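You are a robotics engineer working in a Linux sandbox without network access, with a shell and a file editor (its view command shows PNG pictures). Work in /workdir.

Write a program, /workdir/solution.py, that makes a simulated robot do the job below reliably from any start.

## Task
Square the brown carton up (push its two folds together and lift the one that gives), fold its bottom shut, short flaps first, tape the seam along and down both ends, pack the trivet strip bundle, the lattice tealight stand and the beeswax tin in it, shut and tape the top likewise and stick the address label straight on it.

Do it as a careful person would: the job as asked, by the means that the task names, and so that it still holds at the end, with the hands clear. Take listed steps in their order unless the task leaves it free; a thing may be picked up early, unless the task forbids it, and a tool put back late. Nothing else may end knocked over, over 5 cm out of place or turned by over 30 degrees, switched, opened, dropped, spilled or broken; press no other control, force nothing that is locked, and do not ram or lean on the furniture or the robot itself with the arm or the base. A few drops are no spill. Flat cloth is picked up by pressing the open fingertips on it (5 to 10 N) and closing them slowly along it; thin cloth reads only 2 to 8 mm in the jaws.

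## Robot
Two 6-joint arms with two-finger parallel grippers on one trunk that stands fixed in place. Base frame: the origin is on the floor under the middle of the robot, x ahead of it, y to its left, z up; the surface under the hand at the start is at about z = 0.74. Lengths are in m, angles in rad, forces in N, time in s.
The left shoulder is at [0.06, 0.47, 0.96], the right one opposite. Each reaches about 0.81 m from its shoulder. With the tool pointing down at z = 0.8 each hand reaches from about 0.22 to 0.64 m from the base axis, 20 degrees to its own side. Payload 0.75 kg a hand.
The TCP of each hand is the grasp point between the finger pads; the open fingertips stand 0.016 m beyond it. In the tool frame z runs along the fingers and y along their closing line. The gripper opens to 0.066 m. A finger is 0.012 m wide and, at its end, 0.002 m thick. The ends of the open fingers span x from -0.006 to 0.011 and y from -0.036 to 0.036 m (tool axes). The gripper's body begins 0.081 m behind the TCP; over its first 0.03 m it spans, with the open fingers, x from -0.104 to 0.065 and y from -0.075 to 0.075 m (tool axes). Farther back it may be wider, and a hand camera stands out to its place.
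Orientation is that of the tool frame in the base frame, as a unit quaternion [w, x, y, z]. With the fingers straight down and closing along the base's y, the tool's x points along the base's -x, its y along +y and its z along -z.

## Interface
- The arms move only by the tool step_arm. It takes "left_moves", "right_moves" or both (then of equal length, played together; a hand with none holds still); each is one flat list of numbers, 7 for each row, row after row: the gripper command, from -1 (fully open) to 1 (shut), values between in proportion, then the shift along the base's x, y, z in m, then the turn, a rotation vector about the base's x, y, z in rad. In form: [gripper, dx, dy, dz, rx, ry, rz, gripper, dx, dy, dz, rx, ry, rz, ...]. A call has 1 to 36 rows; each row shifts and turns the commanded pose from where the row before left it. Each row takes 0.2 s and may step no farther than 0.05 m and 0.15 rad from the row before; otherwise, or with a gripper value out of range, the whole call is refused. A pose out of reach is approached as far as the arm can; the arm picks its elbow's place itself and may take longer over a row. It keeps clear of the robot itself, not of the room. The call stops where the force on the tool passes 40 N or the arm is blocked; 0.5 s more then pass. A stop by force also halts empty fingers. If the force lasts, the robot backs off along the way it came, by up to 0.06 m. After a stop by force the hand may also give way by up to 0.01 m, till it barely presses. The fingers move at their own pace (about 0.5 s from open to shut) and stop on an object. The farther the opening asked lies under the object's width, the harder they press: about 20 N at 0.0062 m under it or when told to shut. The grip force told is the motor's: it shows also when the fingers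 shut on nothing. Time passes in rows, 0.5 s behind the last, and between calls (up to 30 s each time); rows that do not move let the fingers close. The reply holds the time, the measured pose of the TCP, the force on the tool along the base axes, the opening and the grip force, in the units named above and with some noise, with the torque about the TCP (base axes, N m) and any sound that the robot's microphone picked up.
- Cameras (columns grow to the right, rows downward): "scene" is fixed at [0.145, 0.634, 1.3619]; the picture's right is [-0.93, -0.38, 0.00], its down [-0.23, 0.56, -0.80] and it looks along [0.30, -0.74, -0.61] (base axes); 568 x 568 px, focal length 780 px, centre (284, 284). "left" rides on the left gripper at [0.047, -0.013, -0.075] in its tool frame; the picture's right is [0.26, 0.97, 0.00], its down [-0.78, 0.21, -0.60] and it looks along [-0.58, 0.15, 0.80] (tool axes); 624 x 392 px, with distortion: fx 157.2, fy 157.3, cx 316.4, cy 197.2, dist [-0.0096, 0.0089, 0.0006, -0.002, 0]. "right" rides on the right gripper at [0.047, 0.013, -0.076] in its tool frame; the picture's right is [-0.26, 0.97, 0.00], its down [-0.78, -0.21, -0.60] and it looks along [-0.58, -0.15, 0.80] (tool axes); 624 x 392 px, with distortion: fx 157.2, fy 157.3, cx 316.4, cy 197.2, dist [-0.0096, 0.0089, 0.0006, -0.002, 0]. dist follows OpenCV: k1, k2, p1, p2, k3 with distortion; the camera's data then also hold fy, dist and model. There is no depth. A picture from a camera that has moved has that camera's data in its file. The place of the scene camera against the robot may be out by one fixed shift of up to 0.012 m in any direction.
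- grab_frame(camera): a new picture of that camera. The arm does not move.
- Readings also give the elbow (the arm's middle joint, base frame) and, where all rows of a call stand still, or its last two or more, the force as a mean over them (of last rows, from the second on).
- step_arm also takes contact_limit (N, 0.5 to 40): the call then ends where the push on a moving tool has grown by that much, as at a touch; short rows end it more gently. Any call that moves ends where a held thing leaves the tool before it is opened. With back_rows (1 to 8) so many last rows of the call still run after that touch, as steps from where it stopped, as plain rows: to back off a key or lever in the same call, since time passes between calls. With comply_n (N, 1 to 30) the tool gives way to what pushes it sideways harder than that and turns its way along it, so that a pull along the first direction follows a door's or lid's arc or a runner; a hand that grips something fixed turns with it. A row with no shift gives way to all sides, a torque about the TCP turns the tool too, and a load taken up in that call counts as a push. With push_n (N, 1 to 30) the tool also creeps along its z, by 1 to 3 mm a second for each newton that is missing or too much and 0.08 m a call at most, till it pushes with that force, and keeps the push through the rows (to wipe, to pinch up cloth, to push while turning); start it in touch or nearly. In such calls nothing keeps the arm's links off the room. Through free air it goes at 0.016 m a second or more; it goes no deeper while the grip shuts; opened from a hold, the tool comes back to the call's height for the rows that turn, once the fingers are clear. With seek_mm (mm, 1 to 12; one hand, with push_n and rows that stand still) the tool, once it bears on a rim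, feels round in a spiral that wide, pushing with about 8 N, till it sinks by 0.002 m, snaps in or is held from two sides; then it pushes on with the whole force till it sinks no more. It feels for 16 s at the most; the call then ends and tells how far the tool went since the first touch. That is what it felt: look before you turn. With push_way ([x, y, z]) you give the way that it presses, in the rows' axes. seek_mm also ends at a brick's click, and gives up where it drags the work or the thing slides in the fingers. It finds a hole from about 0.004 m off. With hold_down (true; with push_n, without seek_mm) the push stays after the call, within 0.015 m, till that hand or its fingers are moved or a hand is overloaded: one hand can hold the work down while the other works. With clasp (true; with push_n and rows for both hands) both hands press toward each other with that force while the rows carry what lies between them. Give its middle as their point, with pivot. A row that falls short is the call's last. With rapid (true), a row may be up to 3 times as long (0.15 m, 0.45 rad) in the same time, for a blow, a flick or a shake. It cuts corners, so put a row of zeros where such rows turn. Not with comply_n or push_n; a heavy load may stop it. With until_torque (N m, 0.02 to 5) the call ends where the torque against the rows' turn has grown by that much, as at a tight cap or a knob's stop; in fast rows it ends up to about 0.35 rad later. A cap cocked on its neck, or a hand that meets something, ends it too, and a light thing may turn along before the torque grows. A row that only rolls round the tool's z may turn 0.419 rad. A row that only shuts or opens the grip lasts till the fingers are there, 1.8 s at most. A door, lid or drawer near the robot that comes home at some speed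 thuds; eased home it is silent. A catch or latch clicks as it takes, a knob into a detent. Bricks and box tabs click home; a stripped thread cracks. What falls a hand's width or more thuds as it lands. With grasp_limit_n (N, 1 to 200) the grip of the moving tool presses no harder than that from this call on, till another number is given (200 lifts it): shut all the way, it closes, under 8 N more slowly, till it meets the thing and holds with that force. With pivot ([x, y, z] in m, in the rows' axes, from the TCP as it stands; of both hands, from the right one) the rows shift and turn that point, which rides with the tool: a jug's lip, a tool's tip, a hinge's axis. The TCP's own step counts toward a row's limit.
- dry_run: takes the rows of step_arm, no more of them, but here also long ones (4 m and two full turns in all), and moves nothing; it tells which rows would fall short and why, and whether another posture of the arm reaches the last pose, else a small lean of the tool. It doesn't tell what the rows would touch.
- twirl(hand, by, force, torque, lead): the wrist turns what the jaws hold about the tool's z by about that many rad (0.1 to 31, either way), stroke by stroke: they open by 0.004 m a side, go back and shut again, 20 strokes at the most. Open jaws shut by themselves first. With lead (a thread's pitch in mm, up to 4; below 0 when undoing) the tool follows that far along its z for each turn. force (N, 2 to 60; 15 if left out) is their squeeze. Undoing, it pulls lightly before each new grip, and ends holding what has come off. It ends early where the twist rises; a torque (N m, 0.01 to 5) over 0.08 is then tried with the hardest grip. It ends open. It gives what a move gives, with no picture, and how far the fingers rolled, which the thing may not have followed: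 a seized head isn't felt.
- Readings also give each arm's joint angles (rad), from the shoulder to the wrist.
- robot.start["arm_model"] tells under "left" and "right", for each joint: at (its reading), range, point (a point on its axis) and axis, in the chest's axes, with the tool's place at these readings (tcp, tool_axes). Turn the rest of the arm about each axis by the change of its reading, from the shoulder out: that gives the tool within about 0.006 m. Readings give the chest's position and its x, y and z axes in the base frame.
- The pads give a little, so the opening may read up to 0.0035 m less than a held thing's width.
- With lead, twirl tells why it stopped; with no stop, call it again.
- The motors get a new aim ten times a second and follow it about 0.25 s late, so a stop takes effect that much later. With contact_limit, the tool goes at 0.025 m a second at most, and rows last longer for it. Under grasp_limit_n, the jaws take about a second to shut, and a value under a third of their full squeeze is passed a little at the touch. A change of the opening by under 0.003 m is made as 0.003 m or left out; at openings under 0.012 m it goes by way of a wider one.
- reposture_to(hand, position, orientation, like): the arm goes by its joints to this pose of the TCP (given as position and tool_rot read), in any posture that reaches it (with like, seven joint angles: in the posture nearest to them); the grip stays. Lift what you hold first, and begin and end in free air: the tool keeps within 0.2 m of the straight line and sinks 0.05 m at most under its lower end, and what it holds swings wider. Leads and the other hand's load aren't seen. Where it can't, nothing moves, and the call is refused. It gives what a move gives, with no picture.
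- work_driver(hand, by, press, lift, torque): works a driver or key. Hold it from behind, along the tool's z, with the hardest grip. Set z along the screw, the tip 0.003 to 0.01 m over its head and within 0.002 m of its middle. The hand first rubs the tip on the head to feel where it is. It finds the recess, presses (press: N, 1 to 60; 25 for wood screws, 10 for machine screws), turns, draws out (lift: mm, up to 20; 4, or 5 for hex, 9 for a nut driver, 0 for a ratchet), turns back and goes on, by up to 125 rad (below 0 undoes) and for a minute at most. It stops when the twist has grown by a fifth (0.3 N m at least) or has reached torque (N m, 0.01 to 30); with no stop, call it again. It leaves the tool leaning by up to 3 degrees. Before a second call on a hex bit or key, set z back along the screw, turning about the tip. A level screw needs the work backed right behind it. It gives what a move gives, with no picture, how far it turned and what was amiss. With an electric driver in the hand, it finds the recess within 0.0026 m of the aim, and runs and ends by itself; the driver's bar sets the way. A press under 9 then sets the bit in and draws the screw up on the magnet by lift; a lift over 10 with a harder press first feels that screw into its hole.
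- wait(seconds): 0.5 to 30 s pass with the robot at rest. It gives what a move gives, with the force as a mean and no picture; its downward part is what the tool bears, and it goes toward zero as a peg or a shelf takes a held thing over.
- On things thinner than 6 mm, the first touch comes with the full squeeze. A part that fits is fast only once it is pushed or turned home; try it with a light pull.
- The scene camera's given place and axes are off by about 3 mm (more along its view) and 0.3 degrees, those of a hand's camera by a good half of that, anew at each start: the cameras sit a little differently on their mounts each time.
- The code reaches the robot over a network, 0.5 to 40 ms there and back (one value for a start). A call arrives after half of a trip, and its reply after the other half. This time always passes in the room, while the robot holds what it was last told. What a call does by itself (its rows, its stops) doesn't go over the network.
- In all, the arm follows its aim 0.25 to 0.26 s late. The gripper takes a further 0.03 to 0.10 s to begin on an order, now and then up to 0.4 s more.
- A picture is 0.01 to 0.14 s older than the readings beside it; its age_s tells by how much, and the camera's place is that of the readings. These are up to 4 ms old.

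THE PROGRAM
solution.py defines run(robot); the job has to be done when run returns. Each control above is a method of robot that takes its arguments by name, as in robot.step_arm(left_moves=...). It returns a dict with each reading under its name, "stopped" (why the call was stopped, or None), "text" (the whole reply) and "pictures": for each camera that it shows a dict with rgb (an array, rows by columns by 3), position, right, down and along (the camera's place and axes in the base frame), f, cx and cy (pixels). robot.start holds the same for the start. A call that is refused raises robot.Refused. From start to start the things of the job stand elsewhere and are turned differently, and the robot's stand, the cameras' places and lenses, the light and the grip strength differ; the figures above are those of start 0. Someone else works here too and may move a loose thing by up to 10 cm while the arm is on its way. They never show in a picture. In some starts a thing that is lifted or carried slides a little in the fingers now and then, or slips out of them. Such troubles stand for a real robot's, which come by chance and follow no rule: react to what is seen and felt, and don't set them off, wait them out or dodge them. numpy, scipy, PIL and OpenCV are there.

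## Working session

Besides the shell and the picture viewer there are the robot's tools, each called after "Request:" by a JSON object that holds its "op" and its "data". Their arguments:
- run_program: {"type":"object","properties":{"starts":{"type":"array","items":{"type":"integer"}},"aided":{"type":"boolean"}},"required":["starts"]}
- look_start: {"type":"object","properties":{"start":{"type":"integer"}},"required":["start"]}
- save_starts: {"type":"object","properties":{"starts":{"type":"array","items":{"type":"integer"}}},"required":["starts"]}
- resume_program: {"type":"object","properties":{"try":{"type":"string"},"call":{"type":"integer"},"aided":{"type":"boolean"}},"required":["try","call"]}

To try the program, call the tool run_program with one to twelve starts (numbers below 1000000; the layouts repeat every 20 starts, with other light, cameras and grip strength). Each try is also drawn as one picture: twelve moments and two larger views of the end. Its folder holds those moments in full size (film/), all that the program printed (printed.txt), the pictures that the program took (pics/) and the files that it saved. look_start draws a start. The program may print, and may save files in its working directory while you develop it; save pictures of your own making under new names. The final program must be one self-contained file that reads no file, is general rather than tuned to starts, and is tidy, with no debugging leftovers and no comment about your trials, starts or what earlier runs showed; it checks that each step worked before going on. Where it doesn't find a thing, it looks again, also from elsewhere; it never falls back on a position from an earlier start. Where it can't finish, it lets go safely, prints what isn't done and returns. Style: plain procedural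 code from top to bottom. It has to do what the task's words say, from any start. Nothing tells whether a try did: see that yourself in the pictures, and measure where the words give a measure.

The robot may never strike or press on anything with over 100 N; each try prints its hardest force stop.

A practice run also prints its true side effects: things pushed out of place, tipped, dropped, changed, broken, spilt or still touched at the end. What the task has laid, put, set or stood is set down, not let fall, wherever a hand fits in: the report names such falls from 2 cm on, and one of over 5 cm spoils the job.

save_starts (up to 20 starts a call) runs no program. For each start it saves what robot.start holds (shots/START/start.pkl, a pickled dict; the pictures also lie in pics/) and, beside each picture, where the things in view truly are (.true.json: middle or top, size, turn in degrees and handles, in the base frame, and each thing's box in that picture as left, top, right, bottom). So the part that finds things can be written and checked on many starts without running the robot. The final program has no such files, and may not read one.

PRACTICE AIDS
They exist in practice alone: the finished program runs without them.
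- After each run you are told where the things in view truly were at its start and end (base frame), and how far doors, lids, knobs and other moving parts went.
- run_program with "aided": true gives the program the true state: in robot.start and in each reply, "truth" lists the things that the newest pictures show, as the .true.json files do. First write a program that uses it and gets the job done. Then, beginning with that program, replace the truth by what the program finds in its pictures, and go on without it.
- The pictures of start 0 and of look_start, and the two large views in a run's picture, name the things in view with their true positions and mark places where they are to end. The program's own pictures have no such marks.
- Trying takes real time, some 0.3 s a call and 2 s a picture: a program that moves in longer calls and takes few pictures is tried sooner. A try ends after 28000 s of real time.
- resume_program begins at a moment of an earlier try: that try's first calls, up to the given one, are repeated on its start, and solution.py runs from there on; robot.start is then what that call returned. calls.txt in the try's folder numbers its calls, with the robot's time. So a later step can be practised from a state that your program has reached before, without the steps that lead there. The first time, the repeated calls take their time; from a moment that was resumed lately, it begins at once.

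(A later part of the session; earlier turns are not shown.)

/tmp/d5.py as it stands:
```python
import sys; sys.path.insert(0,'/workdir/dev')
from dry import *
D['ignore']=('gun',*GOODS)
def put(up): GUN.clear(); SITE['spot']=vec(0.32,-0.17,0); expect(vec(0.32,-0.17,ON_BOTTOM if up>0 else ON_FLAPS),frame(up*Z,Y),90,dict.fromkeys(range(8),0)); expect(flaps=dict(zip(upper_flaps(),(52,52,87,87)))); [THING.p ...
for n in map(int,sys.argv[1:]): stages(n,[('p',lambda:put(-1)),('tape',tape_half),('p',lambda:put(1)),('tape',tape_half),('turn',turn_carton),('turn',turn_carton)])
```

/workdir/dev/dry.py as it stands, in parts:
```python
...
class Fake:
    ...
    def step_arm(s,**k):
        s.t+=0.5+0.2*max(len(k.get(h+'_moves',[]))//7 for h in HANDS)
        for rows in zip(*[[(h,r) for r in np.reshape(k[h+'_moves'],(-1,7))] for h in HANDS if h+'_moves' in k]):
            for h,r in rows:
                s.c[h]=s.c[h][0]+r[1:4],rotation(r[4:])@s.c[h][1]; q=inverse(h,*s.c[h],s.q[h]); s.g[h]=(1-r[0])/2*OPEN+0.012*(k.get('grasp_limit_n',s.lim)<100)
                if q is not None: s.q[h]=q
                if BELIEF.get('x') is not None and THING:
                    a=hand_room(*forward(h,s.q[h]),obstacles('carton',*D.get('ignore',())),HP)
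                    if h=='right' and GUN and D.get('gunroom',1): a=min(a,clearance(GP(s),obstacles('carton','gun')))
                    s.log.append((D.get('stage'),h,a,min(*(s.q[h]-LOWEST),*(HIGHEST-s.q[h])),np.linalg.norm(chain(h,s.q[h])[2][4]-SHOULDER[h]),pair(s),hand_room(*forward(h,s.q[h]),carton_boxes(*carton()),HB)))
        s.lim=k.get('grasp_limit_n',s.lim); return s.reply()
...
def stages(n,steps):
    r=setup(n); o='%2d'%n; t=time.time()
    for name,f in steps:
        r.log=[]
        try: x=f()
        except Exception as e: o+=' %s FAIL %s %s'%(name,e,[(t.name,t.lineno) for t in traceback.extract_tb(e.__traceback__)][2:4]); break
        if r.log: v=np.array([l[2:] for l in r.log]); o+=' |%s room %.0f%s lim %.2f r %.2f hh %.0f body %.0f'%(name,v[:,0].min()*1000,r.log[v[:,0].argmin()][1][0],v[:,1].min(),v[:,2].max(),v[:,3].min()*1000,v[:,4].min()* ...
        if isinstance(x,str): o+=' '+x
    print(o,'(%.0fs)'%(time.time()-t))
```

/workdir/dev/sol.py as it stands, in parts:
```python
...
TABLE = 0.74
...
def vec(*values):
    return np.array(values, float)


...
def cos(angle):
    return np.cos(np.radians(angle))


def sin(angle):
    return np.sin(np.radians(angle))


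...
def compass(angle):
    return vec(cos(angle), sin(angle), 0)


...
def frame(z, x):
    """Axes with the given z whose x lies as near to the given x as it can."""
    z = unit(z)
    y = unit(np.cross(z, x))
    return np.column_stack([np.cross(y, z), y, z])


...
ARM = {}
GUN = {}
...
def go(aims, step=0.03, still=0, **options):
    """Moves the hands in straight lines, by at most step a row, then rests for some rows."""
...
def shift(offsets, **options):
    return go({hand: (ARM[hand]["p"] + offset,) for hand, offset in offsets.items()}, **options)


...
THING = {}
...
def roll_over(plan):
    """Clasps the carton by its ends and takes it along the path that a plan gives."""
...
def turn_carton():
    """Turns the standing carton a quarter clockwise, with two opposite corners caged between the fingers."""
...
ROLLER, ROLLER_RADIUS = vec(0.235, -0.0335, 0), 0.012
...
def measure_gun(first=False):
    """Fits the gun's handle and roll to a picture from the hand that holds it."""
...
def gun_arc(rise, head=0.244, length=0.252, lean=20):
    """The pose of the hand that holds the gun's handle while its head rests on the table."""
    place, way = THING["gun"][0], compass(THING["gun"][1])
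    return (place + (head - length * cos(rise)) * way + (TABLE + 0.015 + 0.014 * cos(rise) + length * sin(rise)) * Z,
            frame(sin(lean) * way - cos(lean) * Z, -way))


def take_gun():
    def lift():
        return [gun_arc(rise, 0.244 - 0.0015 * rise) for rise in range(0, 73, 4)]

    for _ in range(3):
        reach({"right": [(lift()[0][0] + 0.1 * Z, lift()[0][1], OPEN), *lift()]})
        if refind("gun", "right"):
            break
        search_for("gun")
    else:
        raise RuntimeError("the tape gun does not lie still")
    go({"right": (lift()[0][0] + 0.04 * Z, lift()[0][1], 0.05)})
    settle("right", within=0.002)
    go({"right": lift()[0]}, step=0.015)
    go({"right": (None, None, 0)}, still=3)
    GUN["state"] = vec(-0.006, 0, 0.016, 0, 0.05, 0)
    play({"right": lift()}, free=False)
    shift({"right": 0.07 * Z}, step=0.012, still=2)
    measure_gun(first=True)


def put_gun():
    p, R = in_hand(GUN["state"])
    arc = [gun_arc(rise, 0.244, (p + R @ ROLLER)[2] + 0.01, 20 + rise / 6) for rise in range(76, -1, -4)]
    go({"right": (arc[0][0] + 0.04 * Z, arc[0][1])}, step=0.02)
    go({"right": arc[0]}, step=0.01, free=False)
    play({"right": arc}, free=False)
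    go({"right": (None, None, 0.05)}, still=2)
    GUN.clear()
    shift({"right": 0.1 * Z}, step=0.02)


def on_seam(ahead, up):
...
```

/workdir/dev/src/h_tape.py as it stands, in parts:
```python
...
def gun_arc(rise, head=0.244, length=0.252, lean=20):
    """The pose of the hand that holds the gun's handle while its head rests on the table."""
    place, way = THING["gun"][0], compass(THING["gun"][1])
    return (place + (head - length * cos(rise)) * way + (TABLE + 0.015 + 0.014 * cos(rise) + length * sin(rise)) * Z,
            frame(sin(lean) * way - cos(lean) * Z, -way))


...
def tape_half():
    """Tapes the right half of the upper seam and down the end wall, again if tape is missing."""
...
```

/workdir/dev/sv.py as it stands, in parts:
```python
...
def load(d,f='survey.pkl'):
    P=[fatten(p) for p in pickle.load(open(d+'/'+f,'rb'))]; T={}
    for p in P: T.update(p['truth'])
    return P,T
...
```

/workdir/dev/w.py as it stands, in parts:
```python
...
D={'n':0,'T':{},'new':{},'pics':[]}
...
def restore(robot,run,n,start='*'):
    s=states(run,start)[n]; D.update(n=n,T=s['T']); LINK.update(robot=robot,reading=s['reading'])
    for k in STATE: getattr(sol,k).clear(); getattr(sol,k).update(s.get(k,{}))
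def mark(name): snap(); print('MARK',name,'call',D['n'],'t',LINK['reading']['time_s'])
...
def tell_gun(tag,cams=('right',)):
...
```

```bash
cd /workdir; cat dev/src/g_flaps.py; cat dev/p; cat dev/d1.py
```

```text
# ---------------------------------------------------------------- folding the flaps

def hinge(flap):
    """The middle of a flap's hinge and the way out of its wall."""
    p, R, corner, _ = carton()
    middles, axes, _ = carton_boxes(p, R, corner, np.zeros(8))
    return middles[flap + 4] - FLAP / 2 * axes[flap + 4][:, 1], unit(level(axes[flap + 4][:, 2]))


def upper_flap(way):
    """The number of the flap that stands on the wall which faces that way."""
    return max(upper_flaps(), key=lambda flap: hinge(flap)[1] @ way)


def short_flaps():
    return {hand: upper_flap(SIDE[hand] * Y) for hand in HANDS}


def long_flaps():
    return {hand: upper_flap(-SIDE[hand] * X) for hand in HANDS}


def on_flap(flap, angle, radius):
    """A point in a flap that is bent by an angle, and the way out of its outer face."""
    middle, out = hinge(flap)
    return middle + radius * (cos(angle) * Z - sin(angle) * out), cos(angle) * out + sin(angle) * Z


def approach(plan, back=0.08, **doubts):
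    """Brings the open hands behind the first poses of their plans, and looks at the carton."""
    plans = {}
    for hand in HANDS:
        aims = plan(hand)
        p, R = aims[0][:2]
        far = next((far for far in np.arange(back, 0, -0.01) if postures(hand, p - (far + 0.01) * R[:, 2], R)), 0)
        plans[hand] = [(p - far * R[:, 2], R, OPEN), *aims]
    reach(plans)
    look(**doubts)


def both(aim, *arguments, **named):
    return {hand: aim(hand, *arguments, **named) for hand in HANDS}


def start_short_flaps():
    """Bends the short flaps with the near corners held between the fingers, so the tube stays square."""
    def aim(hand, angle, back=0.0):
        R = carton()[1]
        out, across = outward(R, hand), away(R)
        ahead = sin(35) * across - cos(35) * out
        corner = hinge(long_flaps()["left"])[0] + END * out + 0.002 * across - CARD * Z
        point = corner + 0.05 * (cos(angle) * Z - sin(angle) * out) + 0.016 * (cos(35) * across - sin(35) * out)
        return *touching(point - back * ahead, ahead, -Z, -60), 0.032

    approach(lambda hand: [aim(hand, 0, 0.03), aim(hand, 90)], slide=0.002, yaw=0.5, corner=0.5)
    go(both(aim, 0, 0.025))
    settle(*HANDS, within=0.002)
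    angles = [*range(0, 91, 6), *range(80, 19, -10)]
    play({hand: [aim(hand, 0, back) for back in (0.016, 0.008)] + [aim(hand, a) for a in angles] for hand in HANDS},
         free=False)
    go(both(aim, 15, 0.04), step=0.01)
    expect(flaps=dict.fromkeys(short_flaps().values(), 43))
    doubt(0.006, 2, 3, dict.fromkeys(short_flaps().values(), 5))


def crease_short_flaps():
    """Presses the short flaps far into the carton and holds them there, so that they stay down."""
    def aim(hand, angle, up=0.003, force=0.0):
        flap = short_flaps()[hand]
        point, normal = on_flap(flap, angle, 0.042)
        side = SIDE[hand] * away(carton()[1])
        R = frame(-Z - np.interp(angle, (60, 130), (0.7, 0.3)) * hinge(flap)[1], side)
        return *tip_at(point - 0.012 * side + up * Z, R), 0, -force * normal

    approach(lambda hand: [aim(hand, 0, 0.04), aim(hand, 90), aim(hand, 140)], 0.03, slide=0.001)
    first = min(carton()[3][flap] for flap in short_flaps().values()) - 20
    go(both(aim, first, 0.04))
    go(both(aim, first))
    settle(*HANDS, within=0.002)
    play({hand: [aim(hand, a, force=np.interp(a, (first + 15, 100), (0, 5))) for a in np.linspace(first, 138, 16)]
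          for hand in HANDS}, free=False)
    print('   short',[(ARM[h]['push'].round(1),((pose(h)[0]-ARM[h]['p'])*1000).round(0)) for h in HANDS])
    go(both(aim, 138, -0.001, 7))
    print('   short',[(ARM[h]['push'].round(1),((pose(h)[0]-ARM[h]['p'])*1000).round(0)) for h in HANDS])
    call("wait", seconds=30)
    play({hand: [aim(hand, a, 0.006, (a - 80) / 18) for a in (125, 110, 95, 80)] + [aim(hand, 40, 0.06)]
          for hand in HANDS}, free=False)
    expect(flaps=dict.fromkeys(short_flaps().values(), 82))
    doubt(0.004, 1.5, 2, dict.fromkeys(short_flaps().values(), 4))


def turn_carton():
    """Turns the standing carton a quarter clockwise, with two opposite corners caged between the fingers."""
    def to_go():
        return wrap(90 - heading(hinge(flap)[1]))

    def aim(hand, t, back=0.0, up=0.0):
        p, R, corner, _ = carton()
        ahead = (t - 1) * to_go()
        out = compass(90 * SIDE[hand] - 45 + ahead)
        fold = max(folds(corner) @ (about(Z, t * to_go()) @ R).T, key=lambda fold: fold @ out)
        lean = sin(40) * compass(95 + ahead / 3) + cos(40) * Z if hand == "left" else sin(20) * out + cos(20) * Z
        tool = frame(-lean, out)
        point = p + t * level(SITE["spot"] - p) + level(fold) + (0.01 + back - 0.024 * np.hypot(*tool[:2, 1])) * out
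        return *tip_at(point + (0.029 + up - 0.024 * abs(tool[2, 1])) * Z - 0.0025 * tool[:, 0], tool), 0.048

    flap = upper_flap(-X)
    for _ in range(3):
        approach(lambda hand: [aim(hand, 0, 0.016, 0.04)] + [aim(hand, t) for t in np.linspace(0, 1, 8)], slide=0.001)
        go(both(aim, 0, 0.016, 0.04))
        settle(*HANDS, within=0.002)
        go(both(aim, 0, 0.012), step=0.015)
        play({hand: [aim(hand, 0, 0.006)] + [aim(hand, t) for t in np.linspace(0, 1.02, 24)] + [aim(hand, 1, 0.012)]
              for hand in HANDS}, free=False)
        go(both(aim, 1, 0.025, 0.05))
        go({hand: (*aim(hand, 1, 0.045, 0.08)[:2], OPEN) for hand in HANDS})
        expect(SITE["spot"] + carton()[0][2] * Z, about(Z, to_go()) @ carton()[1])
        look(slide=0.006, yaw=4, corner=1)
        if abs(to_go()) < 7 and np.linalg.norm(level(carton()[0]) - SITE["spot"]) < 0.012:
            return
    raise RuntimeError("the carton would not turn")


def crease_long_flaps():
    """Pushes the long flaps, which now face the arms, past the short ones and presses them flat."""
    def aim(hand, angle, back=0.0, up=0.0, force=0.0):
        flap = upper_flap(SIDE[hand] * Y)
        point, normal = on_flap(flap, angle, np.interp(angle, (0, 45, 70), (0.045, 0.052, 0.044)))
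        R = frame(-Z - hinge(flap)[1], Z)
        return point + (0.002 + back) * normal + up * Z - R @ vec(0.004, 0, TIP), R, OPEN, -force * normal

    def bent():
        flap = upper_flap(Y)
        height = np.mean([fingertips(hand)[2] for hand in HANDS]) - hinge(flap)[0][2]
        apart = (fingertips("left") - fingertips("right")) @ hinge(flap)[1]
        return np.degrees(np.arctan2(FLANK + 0.003 - apart / 2, height))

    approach(lambda hand: [aim(hand, 0, 0.025), aim(hand, 96)], slide=0.001)
    first = min(carton()[3][upper_flaps()[:2]])
    go(both(aim, first, 0.018))
    settle(*HANDS, within=0.002)
    for angle in np.linspace(first, 45, 9):
        go(both(aim, angle, force=np.interp(angle, (first, first + 15), (0, 5))), step=0.005, free=False)
        print('   long',round(angle),round(bent()),[((pose(h)[0]-ARM[h]['p'])*1000).round(0) for h in HANDS])
    for force in range(7, 20, 2):
        if bent() > 35:
            break
        go(both(aim, 45, force=force), still=2)
        print('   force',force,round(bent()),[((pose(h)[0]-ARM[h]['p'])*1000).round(0) for h in HANDS])
    for angle in (55,70,85,96):
        go(both(aim, angle, force=5), step=0.01)
        print('   long',angle,round(bent()),[((pose(h)[0]-ARM[h]['p'])*1000).round(0) for h in HANDS])
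    call("wait", seconds=20)
    play({hand: [aim(hand, a, up=0.008) for a in (85, 70, 55, 40)] + [aim(hand, 30, 0.02, 0.04)] for hand in HANDS}, free=False)
    expect(flaps=dict(zip(upper_flaps(), (52, 52, 86, 86))))
    doubt(0.008, 3, 2, dict.fromkeys(upper_flaps(), 4))


#!/bin/bash
# print the last run's printed.txt
for d in /workdir/runs/$(ls /workdir/runs | tail -1 | cut -c1-3)_*; do basename $d; grep -v '^[ .]*$' $d/printed.txt | sed 's/array//g; s/np.float64//g; s/np.int64//g; s/[(),]//g; s/\. / /g; s/\.\]/]/g; s/  */ /g; s/\[ /[/g' | cut -c1-${1:-200}; done
import sys; sys.path.insert(0,'/workdir/dev')
from dry import *
def room():
    b=plan_site(); old=dict(THING); make_room(b); r=LINK['robot']; r.log=[]
    return 'spot %.2f %.2f flat %.2f %.2f %d '%(*SITE['spot'][:2],*SITE['flat'][0][:2],SITE['flat'][1])+' '.join('%s(%.2f %.2f)'%(n[:3],*THING[n][0][:2]) for n in GOODS if np.linalg.norm(old[n][0]-THING[n][0])>0.001)
for n in map(int,sys.argv[1:]) if sys.argv[1:] else range(20): stages(n,[('room',room),('drag',drag),('open',lambda:open_folds(0.0065)),('stand',lambda:roll_over(onto_flaps)),('flip',lambda:(expect(R=about(Z,180)@carton()[1],corner=90,flaps=dict.fromkeys(range(4,8),90)),roll_over(onto_side),roll_over(onto_bottom)))])
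```

```bash
cd /workdir; python3 - <<'E'
import re
s=open('dev/dry.py').read()
s=s.replace("s.log.append((D.get('stage'),h,a,","s.log.append((wh,h,a,")
s=s.replace("        s.t+=0.5+0.2*max(","        wh='/'.join('%s:%d'%(f.name,f.lineno) for f in traceback.extract_stack() if f.filename.endswith('sol.py') and f.name not in ('call','send','follow','play','go','shift','swing','travel'))[-40:]\n        s.t+=0.5+0.2*max(")
s=s.replace("v[:,3].min()*1000,v[:,4].min()*1000)","v[:,3].min()*1000,v[:,4].min()*1000)+(' @'+r.log[v[:,0].argmin()][0] if v[:,0].min()<D.get('warn',0.012) else '')")
open('dev/dry.py','w').write(s)
E
dev/build; echo 12 1 17 14 18 19 | xargs -P 2 -n 3 python3 /tmp/d5.py; python3 - <<'E'
import pickle,numpy as np
L=pickle.load(open('/workdir/dev/layouts.pkl','rb'))
for n in range(20): print(n,{k:(v[0][:2].round(3).tolist(),int(v[1])) for k,v in L[n][0].items() if k in('gun','leaflet','label')})
E
grep -n "def take_gun\|def put_gun\|def tape_half\|def tape_down\|def tape_along" dev/sol.py
```

```text
14 |tape room 11r lim 0.15 r 0.52 hh 188 body 51 @tape_half:1633/put_gun:1530 |tape room 11r lim 0.27 r 0.49 hh 188 body 51 @tape_half:1633/put_gun:1530 |turn room 4r lim 0.22 r 0.56 hh 118 body 40 @turn_carton:1417 |turn room 0l lim 0.40 r 0.55 hh 139 body 69 @turn_carton:1416 (1s)
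18 |tape room 12r lim 0.15 r 0.54 hh 188 body 51 |tape room 12r lim 0.27 r 0.54 hh 188 body 51 |turn room 4r lim 0.21 r 0.56 hh 117 body 40 @turn_carton:1417 |turn room -0l lim 0.40 r 0.55 hh 138 body 69 @turn_carton:1416 (1s)
19 |tape room 13r lim 0.15 r 0.52 hh 188 body 51 |tape room 13r lim 0.27 r 0.49 hh 188 body 51 |turn room 4r lim 0.21 r 0.56 hh 117 body 40 @turn_carton:1417 |turn room -0l lim 0.40 r 0.55 hh 139 body 69 @turn_carton:1416 (1s)
12 |tape room -10r lim 0.15 r 0.52 hh 188 body 51 @tape_half:1633/put_gun:1529 |tape room -10r lim 0.25 r 0.49 hh 188 body 51 @tape_half:1633/put_gun:1529 |turn room 4r lim 0.21 r 0.56 hh 118 body 40 @turn_carton:1417 |turn room 0l lim 0.40 r 0.55 hh 139 body 69 @turn_carton:1416 (1s)
 1 |tape room -2r lim 0.15 r 0.52 hh 188 body 51 @tape_half:1633/put_gun:1527 |tape room -2r lim 0.27 r 0.49 hh 188 body 51 @tape_half:1633/put_gun:1527 |turn room 4r lim 0.21 r 0.56 hh 117 body 40 @turn_carton:1417 |turn room -0l lim 0.39 r 0.55 hh 138 body 69 @turn_carton:1416 (1s)
17 |tape room 7r lim 0.15 r 0.52 hh 188 body 51 @tape_half:1633/put_gun:1529 |tape room 7r lim 0.27 r 0.49 hh 188 body 51 @tape_half:1633/put_gun:1529 |turn room 4r lim 0.21 r 0.56 hh 118 body 40 @turn_carton:1417 |turn room 0l lim 0.40 r 0.55 hh 139 body 69 @turn_carton:1416 (1s)
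0 {'label': ([0.548, 0.119], 29), 'leaflet': ([0.556, -0.178], -6), 'gun': ([0.36, -0.568], 8)}
1 {'label': ([0.536, 0.095], -6), 'leaflet': ([0.465, -0.265], -1), 'gun': ([0.301, -0.596], 2)}
2 {'label': ([0.614, 0.184], -13), 'leaflet': ([0.589, -0.165], -2), 'gun': ([0.367, -0.579], 25)}
3 {'label': ([0.592, 0.114], -1), 'leaflet': ([0.602, -0.196], 3), 'gun': ([0.426, -0.576], 3)}
4 {'label': ([0.605, 0.043], 24), 'leaflet': ([0.644, -0.27], -6), 'gun': ([0.352, -0.722], 17)}
5 {'label': ([0.532, 0.142], 17), 'leaflet': ([0.623, -0.18], 0), 'gun': ([0.355, -0.594], 27)}
6 {'label': ([0.505, 0.19], 0), 'leaflet': ([0.646, -0.156], 10), 'gun': ([0.402, -0.526], 14)}
7 {'label': ([0.44, 0.115], -1), 'leaflet': ([0.655, -0.275], 2), 'gun': ([0.373, -0.66], 9)}
8 {'label': ([0.522, 0.112], 4), 'leaflet': ([0.596, -0.239], -2), 'gun': ([0.399, -0.663], 5)}
9 {'label': ([0.486, 0.153], 1), 'leaflet': ([0.603, -0.215], 1), 'gun': ([0.334, -0.584], 12)}
10 {'label': ([0.485, 0.254], 1), 'leaflet': ([0.603, -0.114], 0), 'gun': ([0.335, -0.486], 13)}
11 {'label': ([0.568, 0.129], -11), 'leaflet': ([0.643, -0.332], -1), 'gun': ([0.338, -0.603], 8)}
12 {'label': ([0.437, 0.199], -1), 'leaflet': ([0.55, -0.17], 0), 'gun': ([0.276, -0.537], 11)}
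13 {'label': ([0.579, 0.164], 4), 'leaflet': ([0.587, -0.162], 0), 'gun': ([0.395, -0.508], 1)}
14 {'label': ([0.522, 0.098], 18), 'leaflet': ([0.616, -0.246], 4), 'gun': ([0.301, -0.577], 12)}
15 {'label': ([0.547, 0.235], -17), 'leaflet': ([0.633, -0.205], 7), 'gun': ([0.486, -0.524], 4)}
16 {'label': ([0.496, 0.073], -19), 'leaflet': ([0.596, -0.302], 2), 'gun': ([0.288, -0.641], 6)}
17 {'label': ([0.531, 0.081], 26), 'leaflet': ([0.611, -0.297], -4), 'gun': ([0.296, -0.597], 7)}
18 {'label': ([0.596, 0.142], 27), 'leaflet': ([0.635, -0.253], 5), 'gun': ([0.449, -0.608], 13)}
19 {'label': ([0.549, 0.084], 10), 'leaflet': ([0.616, -0.313], 2), 'gun': ([0.347, -0.619], 11)}
1503:def take_gun():
1524:def put_gun():
1571:def tape_along(force):
1584:def tape_down(force):
1620:def tape_half():
```

```bash
cd /workdir; python3 - <<'E'
s=open('dev/src/h_tape.py').read()
s=s.replace('''    shift({"right": 0.07 * Z}, step=0.012, still=2)
    measure_gun(first=True)
''','''    shift({"right": 0.07 * Z}, step=0.012, still=2)
    measure_gun(first=True)
    go({"right": (drawn_in(ARM["right"]["p"]),)}, step=0.025)
''')
s=s.replace('''def take_gun():
''','''def drawn_in(p):
    """A point nearer to the robot, from where the hanging gun gets past the leaflet."""
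    return vec(min(p[0], 0.36), *p[1:])


def take_gun():
''')
s=s.replace('''    arc = [gun_arc(rise, 0.244, (p + R @ ROLLER)[2] + 0.01, 20 + rise / 6) for rise in range(76, -1, -4)]
    go({"right": (arc[0][0] + 0.04 * Z, arc[0][1])}, step=0.02)
''','''    length = (p + R @ ROLLER)[2] + 0.01
    head = max(0.244, 0.29 + length - THING["gun"][0][0])
    arc = [gun_arc(rise, head, length, 20 + rise / 6) for rise in range(76, -1, -4)]
    go({"right": (drawn_in(arc[0][0]) + 0.04 * Z, arc[0][1])}, step=0.02)
    go({"right": (arc[0][0] + 0.04 * Z,)}, step=0.02)
''')
s=s.replace('''    GUN.clear()
    shift({"right": 0.1 * Z}, step=0.02)
''','''    GUN.clear()
    THING["gun"] = THING["gun"][0] + (head - 0.244) * compass(THING["gun"][1]), THING["gun"][1]
    shift({"right": 0.1 * Z}, step=0.02)
''')
open('dev/src/h_tape.py','w').write(s)
E
dev/build; sed -i "s/,('turn',turn_carton),('turn',turn_carton)\])/])/" /tmp/d5.py; echo 12 1 17 14 16 10 | xargs -P 2 -n 3 python3 /tmp/d5.py;grep -n "def take_gun\|def put_gun\|def tape_half\|def tape_down\|def tape_along" dev/sol.py
```

```text
12 |tape room -2r lim 0.15 r 0.52 hh 188 body 51 @tape_half:1633/take_gun:1521 |tape room 17r lim 0.27 r 0.49 hh 188 body 51 (1s)
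 1 |tape room 20r lim 0.15 r 0.52 hh 188 body 51 |tape room 20r lim 0.27 r 0.49 hh 188 body 51 (1s)
17 |tape room 16r lim 0.15 r 0.52 hh 188 body 51 |tape room 18r lim 0.27 r 0.49 hh 188 body 51 (1s)
14 |tape room 17r lim 0.15 r 0.52 hh 188 body 51 |tape room 17r lim 0.27 r 0.49 hh 188 body 51 (1s)
16 |tape room 19r lim 0.15 r 0.52 hh 188 body 51 |tape room 25r lim 0.27 r 0.49 hh 188 body 51 (1s)
10 |tape room 42r lim 0.15 r 0.52 hh 188 body 51 |tape room 42r lim 0.27 r 0.49 hh 188 body 51 (1s)
1508:def take_gun():
1530:def put_gun():
1581:def tape_along(force):
1594:def tape_down(force):
1630:def tape_half():
```

```bash
cd /workdir; python3 - <<'E'
s=open('dev/src/h_tape.py').read()
s=s.replace('''    length = (p + R @ ROLLER)[2] + 0.01
    head = max(0.244, 0.29 + length - THING["gun"][0][0])
    arc = [gun_arc(rise, head, length, 20 + rise / 6) for rise in range(76, -1, -4)]
''','''    arc = [gun_arc(rise, 0.244, (p + R @ ROLLER)[2] + 0.01, 20 + rise / 6) for rise in range(76, -1, -4)]
''')
s=s.replace('''    THING["gun"] = THING["gun"][0] + (head - 0.244) * compass(THING["gun"][1]), THING["gun"][1]
''','')
s=s.replace('''    return (place + (head - length * cos(rise)) * way + (TABLE + 0.015 + 0.014 * cos(rise) + length * sin(rise)) * Z,
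            frame(sin(lean) * way - cos(lean) * Z, -way))
''','''    p = place + (head - length * cos(rise)) * way + (TABLE + 0.015 + 0.014 * cos(rise) + length * sin(rise)) * Z
    lean = min(lean, 400 * (p[0] - 0.24))
    return p, frame(sin(lean) * way - cos(lean) * Z, -way)
''')
open('dev/src/h_tape.py','w').write(s)
E
dev/build; echo 12 1 17 14 16 10 | xargs -P 2 -n 3 python3 /tmp/d5.py
cat > solution.py <<'E'
import sys; sys.path.insert(0,'/workdir/dev')
from w import *
sol.TELL=lambda t:tell_gun(t,('right','left'))
def body_():
    tape_half(); mark('half1')
    turn_carton(); turn_carton(); mark('turned')
    tape_half(); mark('half2')
    roll_over(onto_side); mark('side')
    roll_over(onto_bottom); mark('flipped')
@guard
def run(robot):
    restore(robot,74,171); body_()
E
```

```text
14 |tape room 14r lim 0.15 r 0.52 hh 188 body 51 |tape room 14r lim 0.27 r 0.49 hh 188 body 51 (1s)
16 |tape room 20r lim 0.15 r 0.52 hh 188 body 51 |tape room 20r lim 0.27 r 0.49 hh 188 body 51 (1s)
10 |tape room 42r lim 0.15 r 0.52 hh 188 body 51 |tape room 42r lim 0.27 r 0.49 hh 188 body 51 (1s)
12 |tape room 6r lim 0.15 r 0.52 hh 188 body 51 @tape_half:1641/put_gun:1538 |tape room 6r lim 0.27 r 0.49 hh 188 body 51 @tape_half:1641/put_gun:1538 (1s)
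 1 |tape room 18r lim 0.15 r 0.52 hh 188 body 51 |tape room 18r lim 0.27 r 0.49 hh 188 body 51 (1s)
17 |tape room 15r lim 0.15 r 0.52 hh 188 body 51 |tape room 15r lim 0.27 r 0.49 hh 188 body 51 (1s)
```

Request:
{"op": "resume_program", "data": {"try": "074_start35", "call": 171, "aided": true}}

```text
start 35: the program ran to its end; ended at 603 s after 160 calls; force stops 0; side effects: none; picture: runs/076_start35/film.png
truly, at the start (base frame, m): brown carton middle [0.34, -0.105, 0.742], turned -87.0 degrees; trivet strip bundle middle [0.396, 0.238, 0.749], turned 41.0 degrees; brown carton inside top [0.295, -0.108, 0.813], turned -87.0 degrees; lattice tealight stand middle [0.342, 0.079, 0.76], turned 33.0 degrees; beeswax tin middle [0.599, 0.096, 0.75], turned 4.0 degrees; address label middle [0.54, 0.242, 0.815], turned -106.0 degrees; brown carton left wall middle [0.338, -0.07, 0.748], turned to 2.0 degrees (shut 90.0, open 0.0); brown carton left top flap middle [0.42, -0.066, 0.748], turned to 0.0 degrees (shut 90.0, open 0.0); brown carton left bottom flap middle [0.255, -0.074, 0.748], turned to 0.0 degrees (shut 90.0, open 0.0); brown carton front top flap middle [0.426, -0.101, 0.742], turned to 0.0 degrees (shut 90.0, open 0.0); brown carton front bottom flap middle [0.253, -0.11, 0.742], turned to 0.0 degrees (shut 90.0, open 0.0); brown carton back wall middle [0.347, -0.245, 0.751], turned to 178.0 degrees (shut 90.0, open 0.0); brown carton back top flap middle [0.433, -0.241, 0.751], turned to 0.0 degrees (shut 90.0, open 0.0); brown carton back bottom flap middle [0.261, -0.249, 0.751], turned to 0.0 degrees (shut 90.0, open 0.0); brown carton right wall middle [0.349, -0.28, 0.744], turned to 2.0 degrees (shut 90.0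, open 0.0); brown carton right top flap middle [0.431, -0.276, 0.744], turned to -0.0 degrees (shut 90.0, open 0.0)
truly, at the end (base frame, m): brown carton middle [0.254, -0.177, 0.861], turned -85.0 degrees; trivet strip bundle middle [0.396, 0.238, 0.749], turned 41.0 degrees; lattice tealight stand middle [0.377, 0.127, 0.76], turned 1.0 degrees; beeswax tin middle [0.599, 0.096, 0.75], turned 4.0 degrees; address label middle [0.54, 0.242, 0.815], turned -106.0 degrees; brown carton left wall middle [0.317, -0.065, 0.861], turned to 89.1 degrees (shut 90.0, open 0.0); brown carton right wall middle [0.335, -0.278, 0.861], turned to 89.1 degrees (shut 90.0, open 0.0); brown carton left bottom flap middle [0.319, -0.101, 0.908], turned to 90.0 degrees (shut 90.0, open 0.0); brown carton right bottom flap middle [0.333, -0.243, 0.908], turned to 90.0 degrees (shut 90.0, open 0.0); brown carton right top flap middle [0.335, -0.278, 0.779], turned to 0.0 degrees (shut 90.0, open 0.0); brown carton back bottom flap middle [0.362, -0.17, 0.912], turned to 90.3 degrees (shut 90.0, open 0.0); brown carton back wall middle [0.398, -0.167, 0.861], turned to 90.9 degrees (shut 90.0, open 0.0); brown carton front bottom flap middle [0.29, -0.174, 0.912], turned to 90.3 degrees (shut 90.0, open 0.0); brown carton back top flap middle [0.397, -0.167, 0.775], turned to 1.3 degrees (shut 90.0, open 0.0); brown carton front top flap middle [0.254, -0.177, 0.775], turned to -0.6 degrees (shut 90.0, open 0.0); red tape gun middle [0.582, -0.501, 0.769], turned 4.0 degrees
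truly, parts that move: brown carton left wall turns from 90 (shut) to 0 (open) degrees: 2 at the start, 2 to 89.2 on the way, 89.1 at the end; brown carton left top flap turns from 90 (shut) to 0 (open) degrees: 0 at the start, 0 to 0 on the way, -0 at the end; brown carton left bottom flap turns from 90 (shut) to 0 (open) degrees: 0 at the start, 0 to 90 on the way, 90 at the end; brown carton front top flap turns from 90 (shut) to 0 (open) degrees: 0 at the start, -0.6 to 2.1 on the way, -0.6 at the end; brown carton front bottom flap turns from 90 (shut) to 0 (open) degrees: 0 at the start, 0 to 90.4 on the way, 90.3 at the end; brown carton back wall turns from 90 (shut) to 0 (open) degrees: 178 at the start, 90.8 to 178 on the way, 90.9 at the end; brown carton back top flap turns from 90 (shut) to 0 (open) degrees: 0 at the start, -0.6 to 2.2 on the way, 1.3 at the end; brown carton back bottom flap turns from 90 (shut) to 0 (open) degrees: 0 at the start, 0 to 90.3 on the way, 90.3 at the end
```

```bash
cd /workdir; dev/p
```

```text
076_start35
gun n=180 h [-7 -1 18] swing -3 twist -1 err [-3 2 2]
hold_flaps n=185 0.320 -0.169 0.861 yaw 92 c 89 f 1 0 1 0 54 88 52 88 | err -1 1 -0 a 0.5 c -0
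hold_flaps n=192 0.322 -0.169 0.861 yaw 92 c 89 f 1 1 1 0 86 90 90 90 | err -1 0 -0 a 0.7 c 0
gun n=194 h [-8 0 18] swing -0 twist -1 err [-0 1 0]
 heard 199 rip
 heard 200 rip rip rip
gun n=205 h [-8 -0 19] swing -1 twist -2 err [-2 2 -0]
 heard 208 rip
press n=210 h [-8 -1 19] swing -1.3 twist -7.7 roller 122 2 -49 carton [1 -5 1] tilt 0.7 e [[0 -3 3] [0 0 -1]]
gun n=211 h [-8 -1 19] swing -1 twist -8 err [-2 4 1]
 heard 215 rip
press n=218 h [-8 -1 19] swing -1.7 twist -7.3 roller 121 0 -21 carton [0 1 0] tilt 0.0 e [[1 2 2] [-0 -2 1]]
gun n=219 h [-8 -1 19] swing -2 twist -7 err [0 2 1]
 heard 220 rip rip
down n=222 h [-8 -1 19] swing -2.1 twist -7.4 roller 124 1 -63 carton [1 -3 6] tilt 3.3 e [[1 -2 6] [1 -1 0]]
 heard 224 snap
tape_half n=226 0.322 -0.174 0.861 yaw 93 c 89 f 1 1 1 0 32 90 90 90 | err 0 -1 -0 a 0.3 c 0 f4=90
 tape [0.79 0.79 0.75 0.74 0.67 0.66 0.71 0.65 0.62]
MARK half1 call 232 t 445.3
approach n=236 0.321 -0.172 0.861 yaw 93 c 89 f 2 0 -0 0 90 89 52 89 | err -2 0 0 a 0.5 c 0 f6=90
turn_carton n=246 0.319 -0.169 0.862 yaw 1 c 89 f 1 0 -0 -0 90 89 56 89 | err -1 2 0 a 0.4 c 0 f6=90
approach n=250 0.318 -0.169 0.862 yaw 1 c 89 f 1 1 -0 -1 90 88 54 88 | err -1 2 1 a 0.1 c 0 f6=90
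turn_carton n=260 0.322 -0.168 0.862 yaw -86 c 89 f 1 0 -0 -0 90 87 60 88 | err -1 1 1 a 0.3 c -0 f6=90
MARK turned call 260 t 492.3
gun n=271 h [-8 -1 16] swing -2 twist -1 err [-4 4 2]
hold_flaps n=276 0.321 -0.168 0.861 yaw -86 c 89 f 1 0 -0 -0 90 87 90 88 | err -1 1 0 a 0.5 c 0
hold_flaps n=282 0.325 -0.170 0.861 yaw -86 c 89 f 1 0 -0 0 90 90 88 90 | err -1 2 -0 a 0.6 c 0
gun n=284 h [-10 -0 17] swing 1 twist -0 err [-3 2 1]
 heard 289 rip
 heard 290 rip rip rip
gun n=295 h [-8 -0 18] swing -1 twist -2 err [-1 0 -1]
 heard 300 rip
press n=302 h [-8 -1 18] swing -0.9 twist -7.2 roller 121 0 -43 carton [1 -4 0] tilt 0.1 e [[-1 -2 3] [-1 0 2]]
gun n=303 h [-8 -1 18] swing -1 twist -7 err [-1 3 1]
 heard 306 rip
press n=309 h [-8 -1 18] swing -1.6 twist -7.4 roller 121 1 -21 carton [2 -1 0] tilt 0.1 e [[-0 1 1] [-2 -2 1]]
gun n=310 h [-8 -1 18] swing -2 twist -7 err [1 3 3]
 heard 311 rip rip
down n=313 h [-9 -0 18] swing -0.9 twist -7.8 roller 123 -3 -58 carton [2 -4 3] tilt 1.5 e [[-3 -3 3] [-0 -2 1]]
 heard 315 snap
tape_half n=317 0.327 -0.176 0.861 yaw -85 c 89 f 1 0 -0 0 86 90 32 90 | err -0 -1 -1 a 0.6 c 0 f6=90
 tape [0.79 0.78 0.74 0.73 0.67 0.65 0.67 0.66 0.6 ]
MARK half2 call 323 t 584.3
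roll_over n=331 0.327 -0.176 0.861 yaw -85 c 89 f 1 0 -0 0 86 90 32 90 | err -0 -1 -1 a 0.6 c 0 f6=90
ABORT RuntimeError'the carton is not to be seen where it should be' ['run' 12 'body_' 8 'roll_over' 1284 'dlook' 69 'look' 909]
```

```bash
cd /workdir; ls runs | tail -3; ls runs/076_start35 runs/076_start35/film; tail -14 runs/076_start35/calls.txt | cut -c1-150; cat dev/lk.py
```

```text
074_start35
075_start35
076_start35
runs/076_start35:
calls.txt
film
film.png
guns.pkl
looks.pkl
pics
printed.txt
solution.py
states.pkl

runs/076_start35/film:
00_355s.png
01_374s.png
02_394s.png
03_416s.png
04_442s.png
05_466s.png
06_466s.png
07_491s.png
08_524s.png
09_552s.png
10_583s.png
11_603s.png
318 571.7 s step_arm
319 575.4 s step_arm
320 576.9 s step_arm
321 581.5 s step_arm
322 582.8 s step_arm
323 584.3 s step_arm
324 588.2 s step_arm
325 589.4 s reposture_to
326 593.8 s step_arm
327 594.9 s reposture_to
328 602.1 s step_arm
329 603.0 s step_arm
330 603.0 s grab_frame
331 603.1 s grab_frame
"""python3 dev/lk.py run [start] idx...: the pictures of looks with the belief after them drawn in"""
import sys; sys.path.insert(0,'/workdir/dev')
from sv import *
def looks(run,start='*'):
    o=[]
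    with open(glob.glob(f'/workdir/runs/{run:03d}_start{start}')[0]+'/looks.pkl','rb') as f:
        while True:
            try: o.append(pickle.load(f))
            except EOFError: return o
def draw(p,boxes=None,col=(0,255,0),im=None):
    im=p['rgb'].copy() if im is None else im; b=seen_from(boxes or carton_boxes(*carton()),*camera_pose(p)); e=edge_points(b[2],0.004); P=placed(e,b); P=P[in_frame(p,P)]; P=P[~hidden(P,b)]
    for u,v in project(p,P): im[int(round(v)),int(round(u))]=col
    return im
if __name__=='__main__':
    run=sys.argv[1].split('_'); Ls=looks(int(run[0]),*run[1:]); S=states(int(run[0]),*run[1:]); ims=[]
    for i in map(int,sys.argv[2:]):
        L=Ls[i]; BELIEF.update(S[L['n']]['BELIEF']); ims+=[draw(p) for p in L['pics']]
    sheet(ims,2,scale=1.2 if len(ims)<5 else 1)
```

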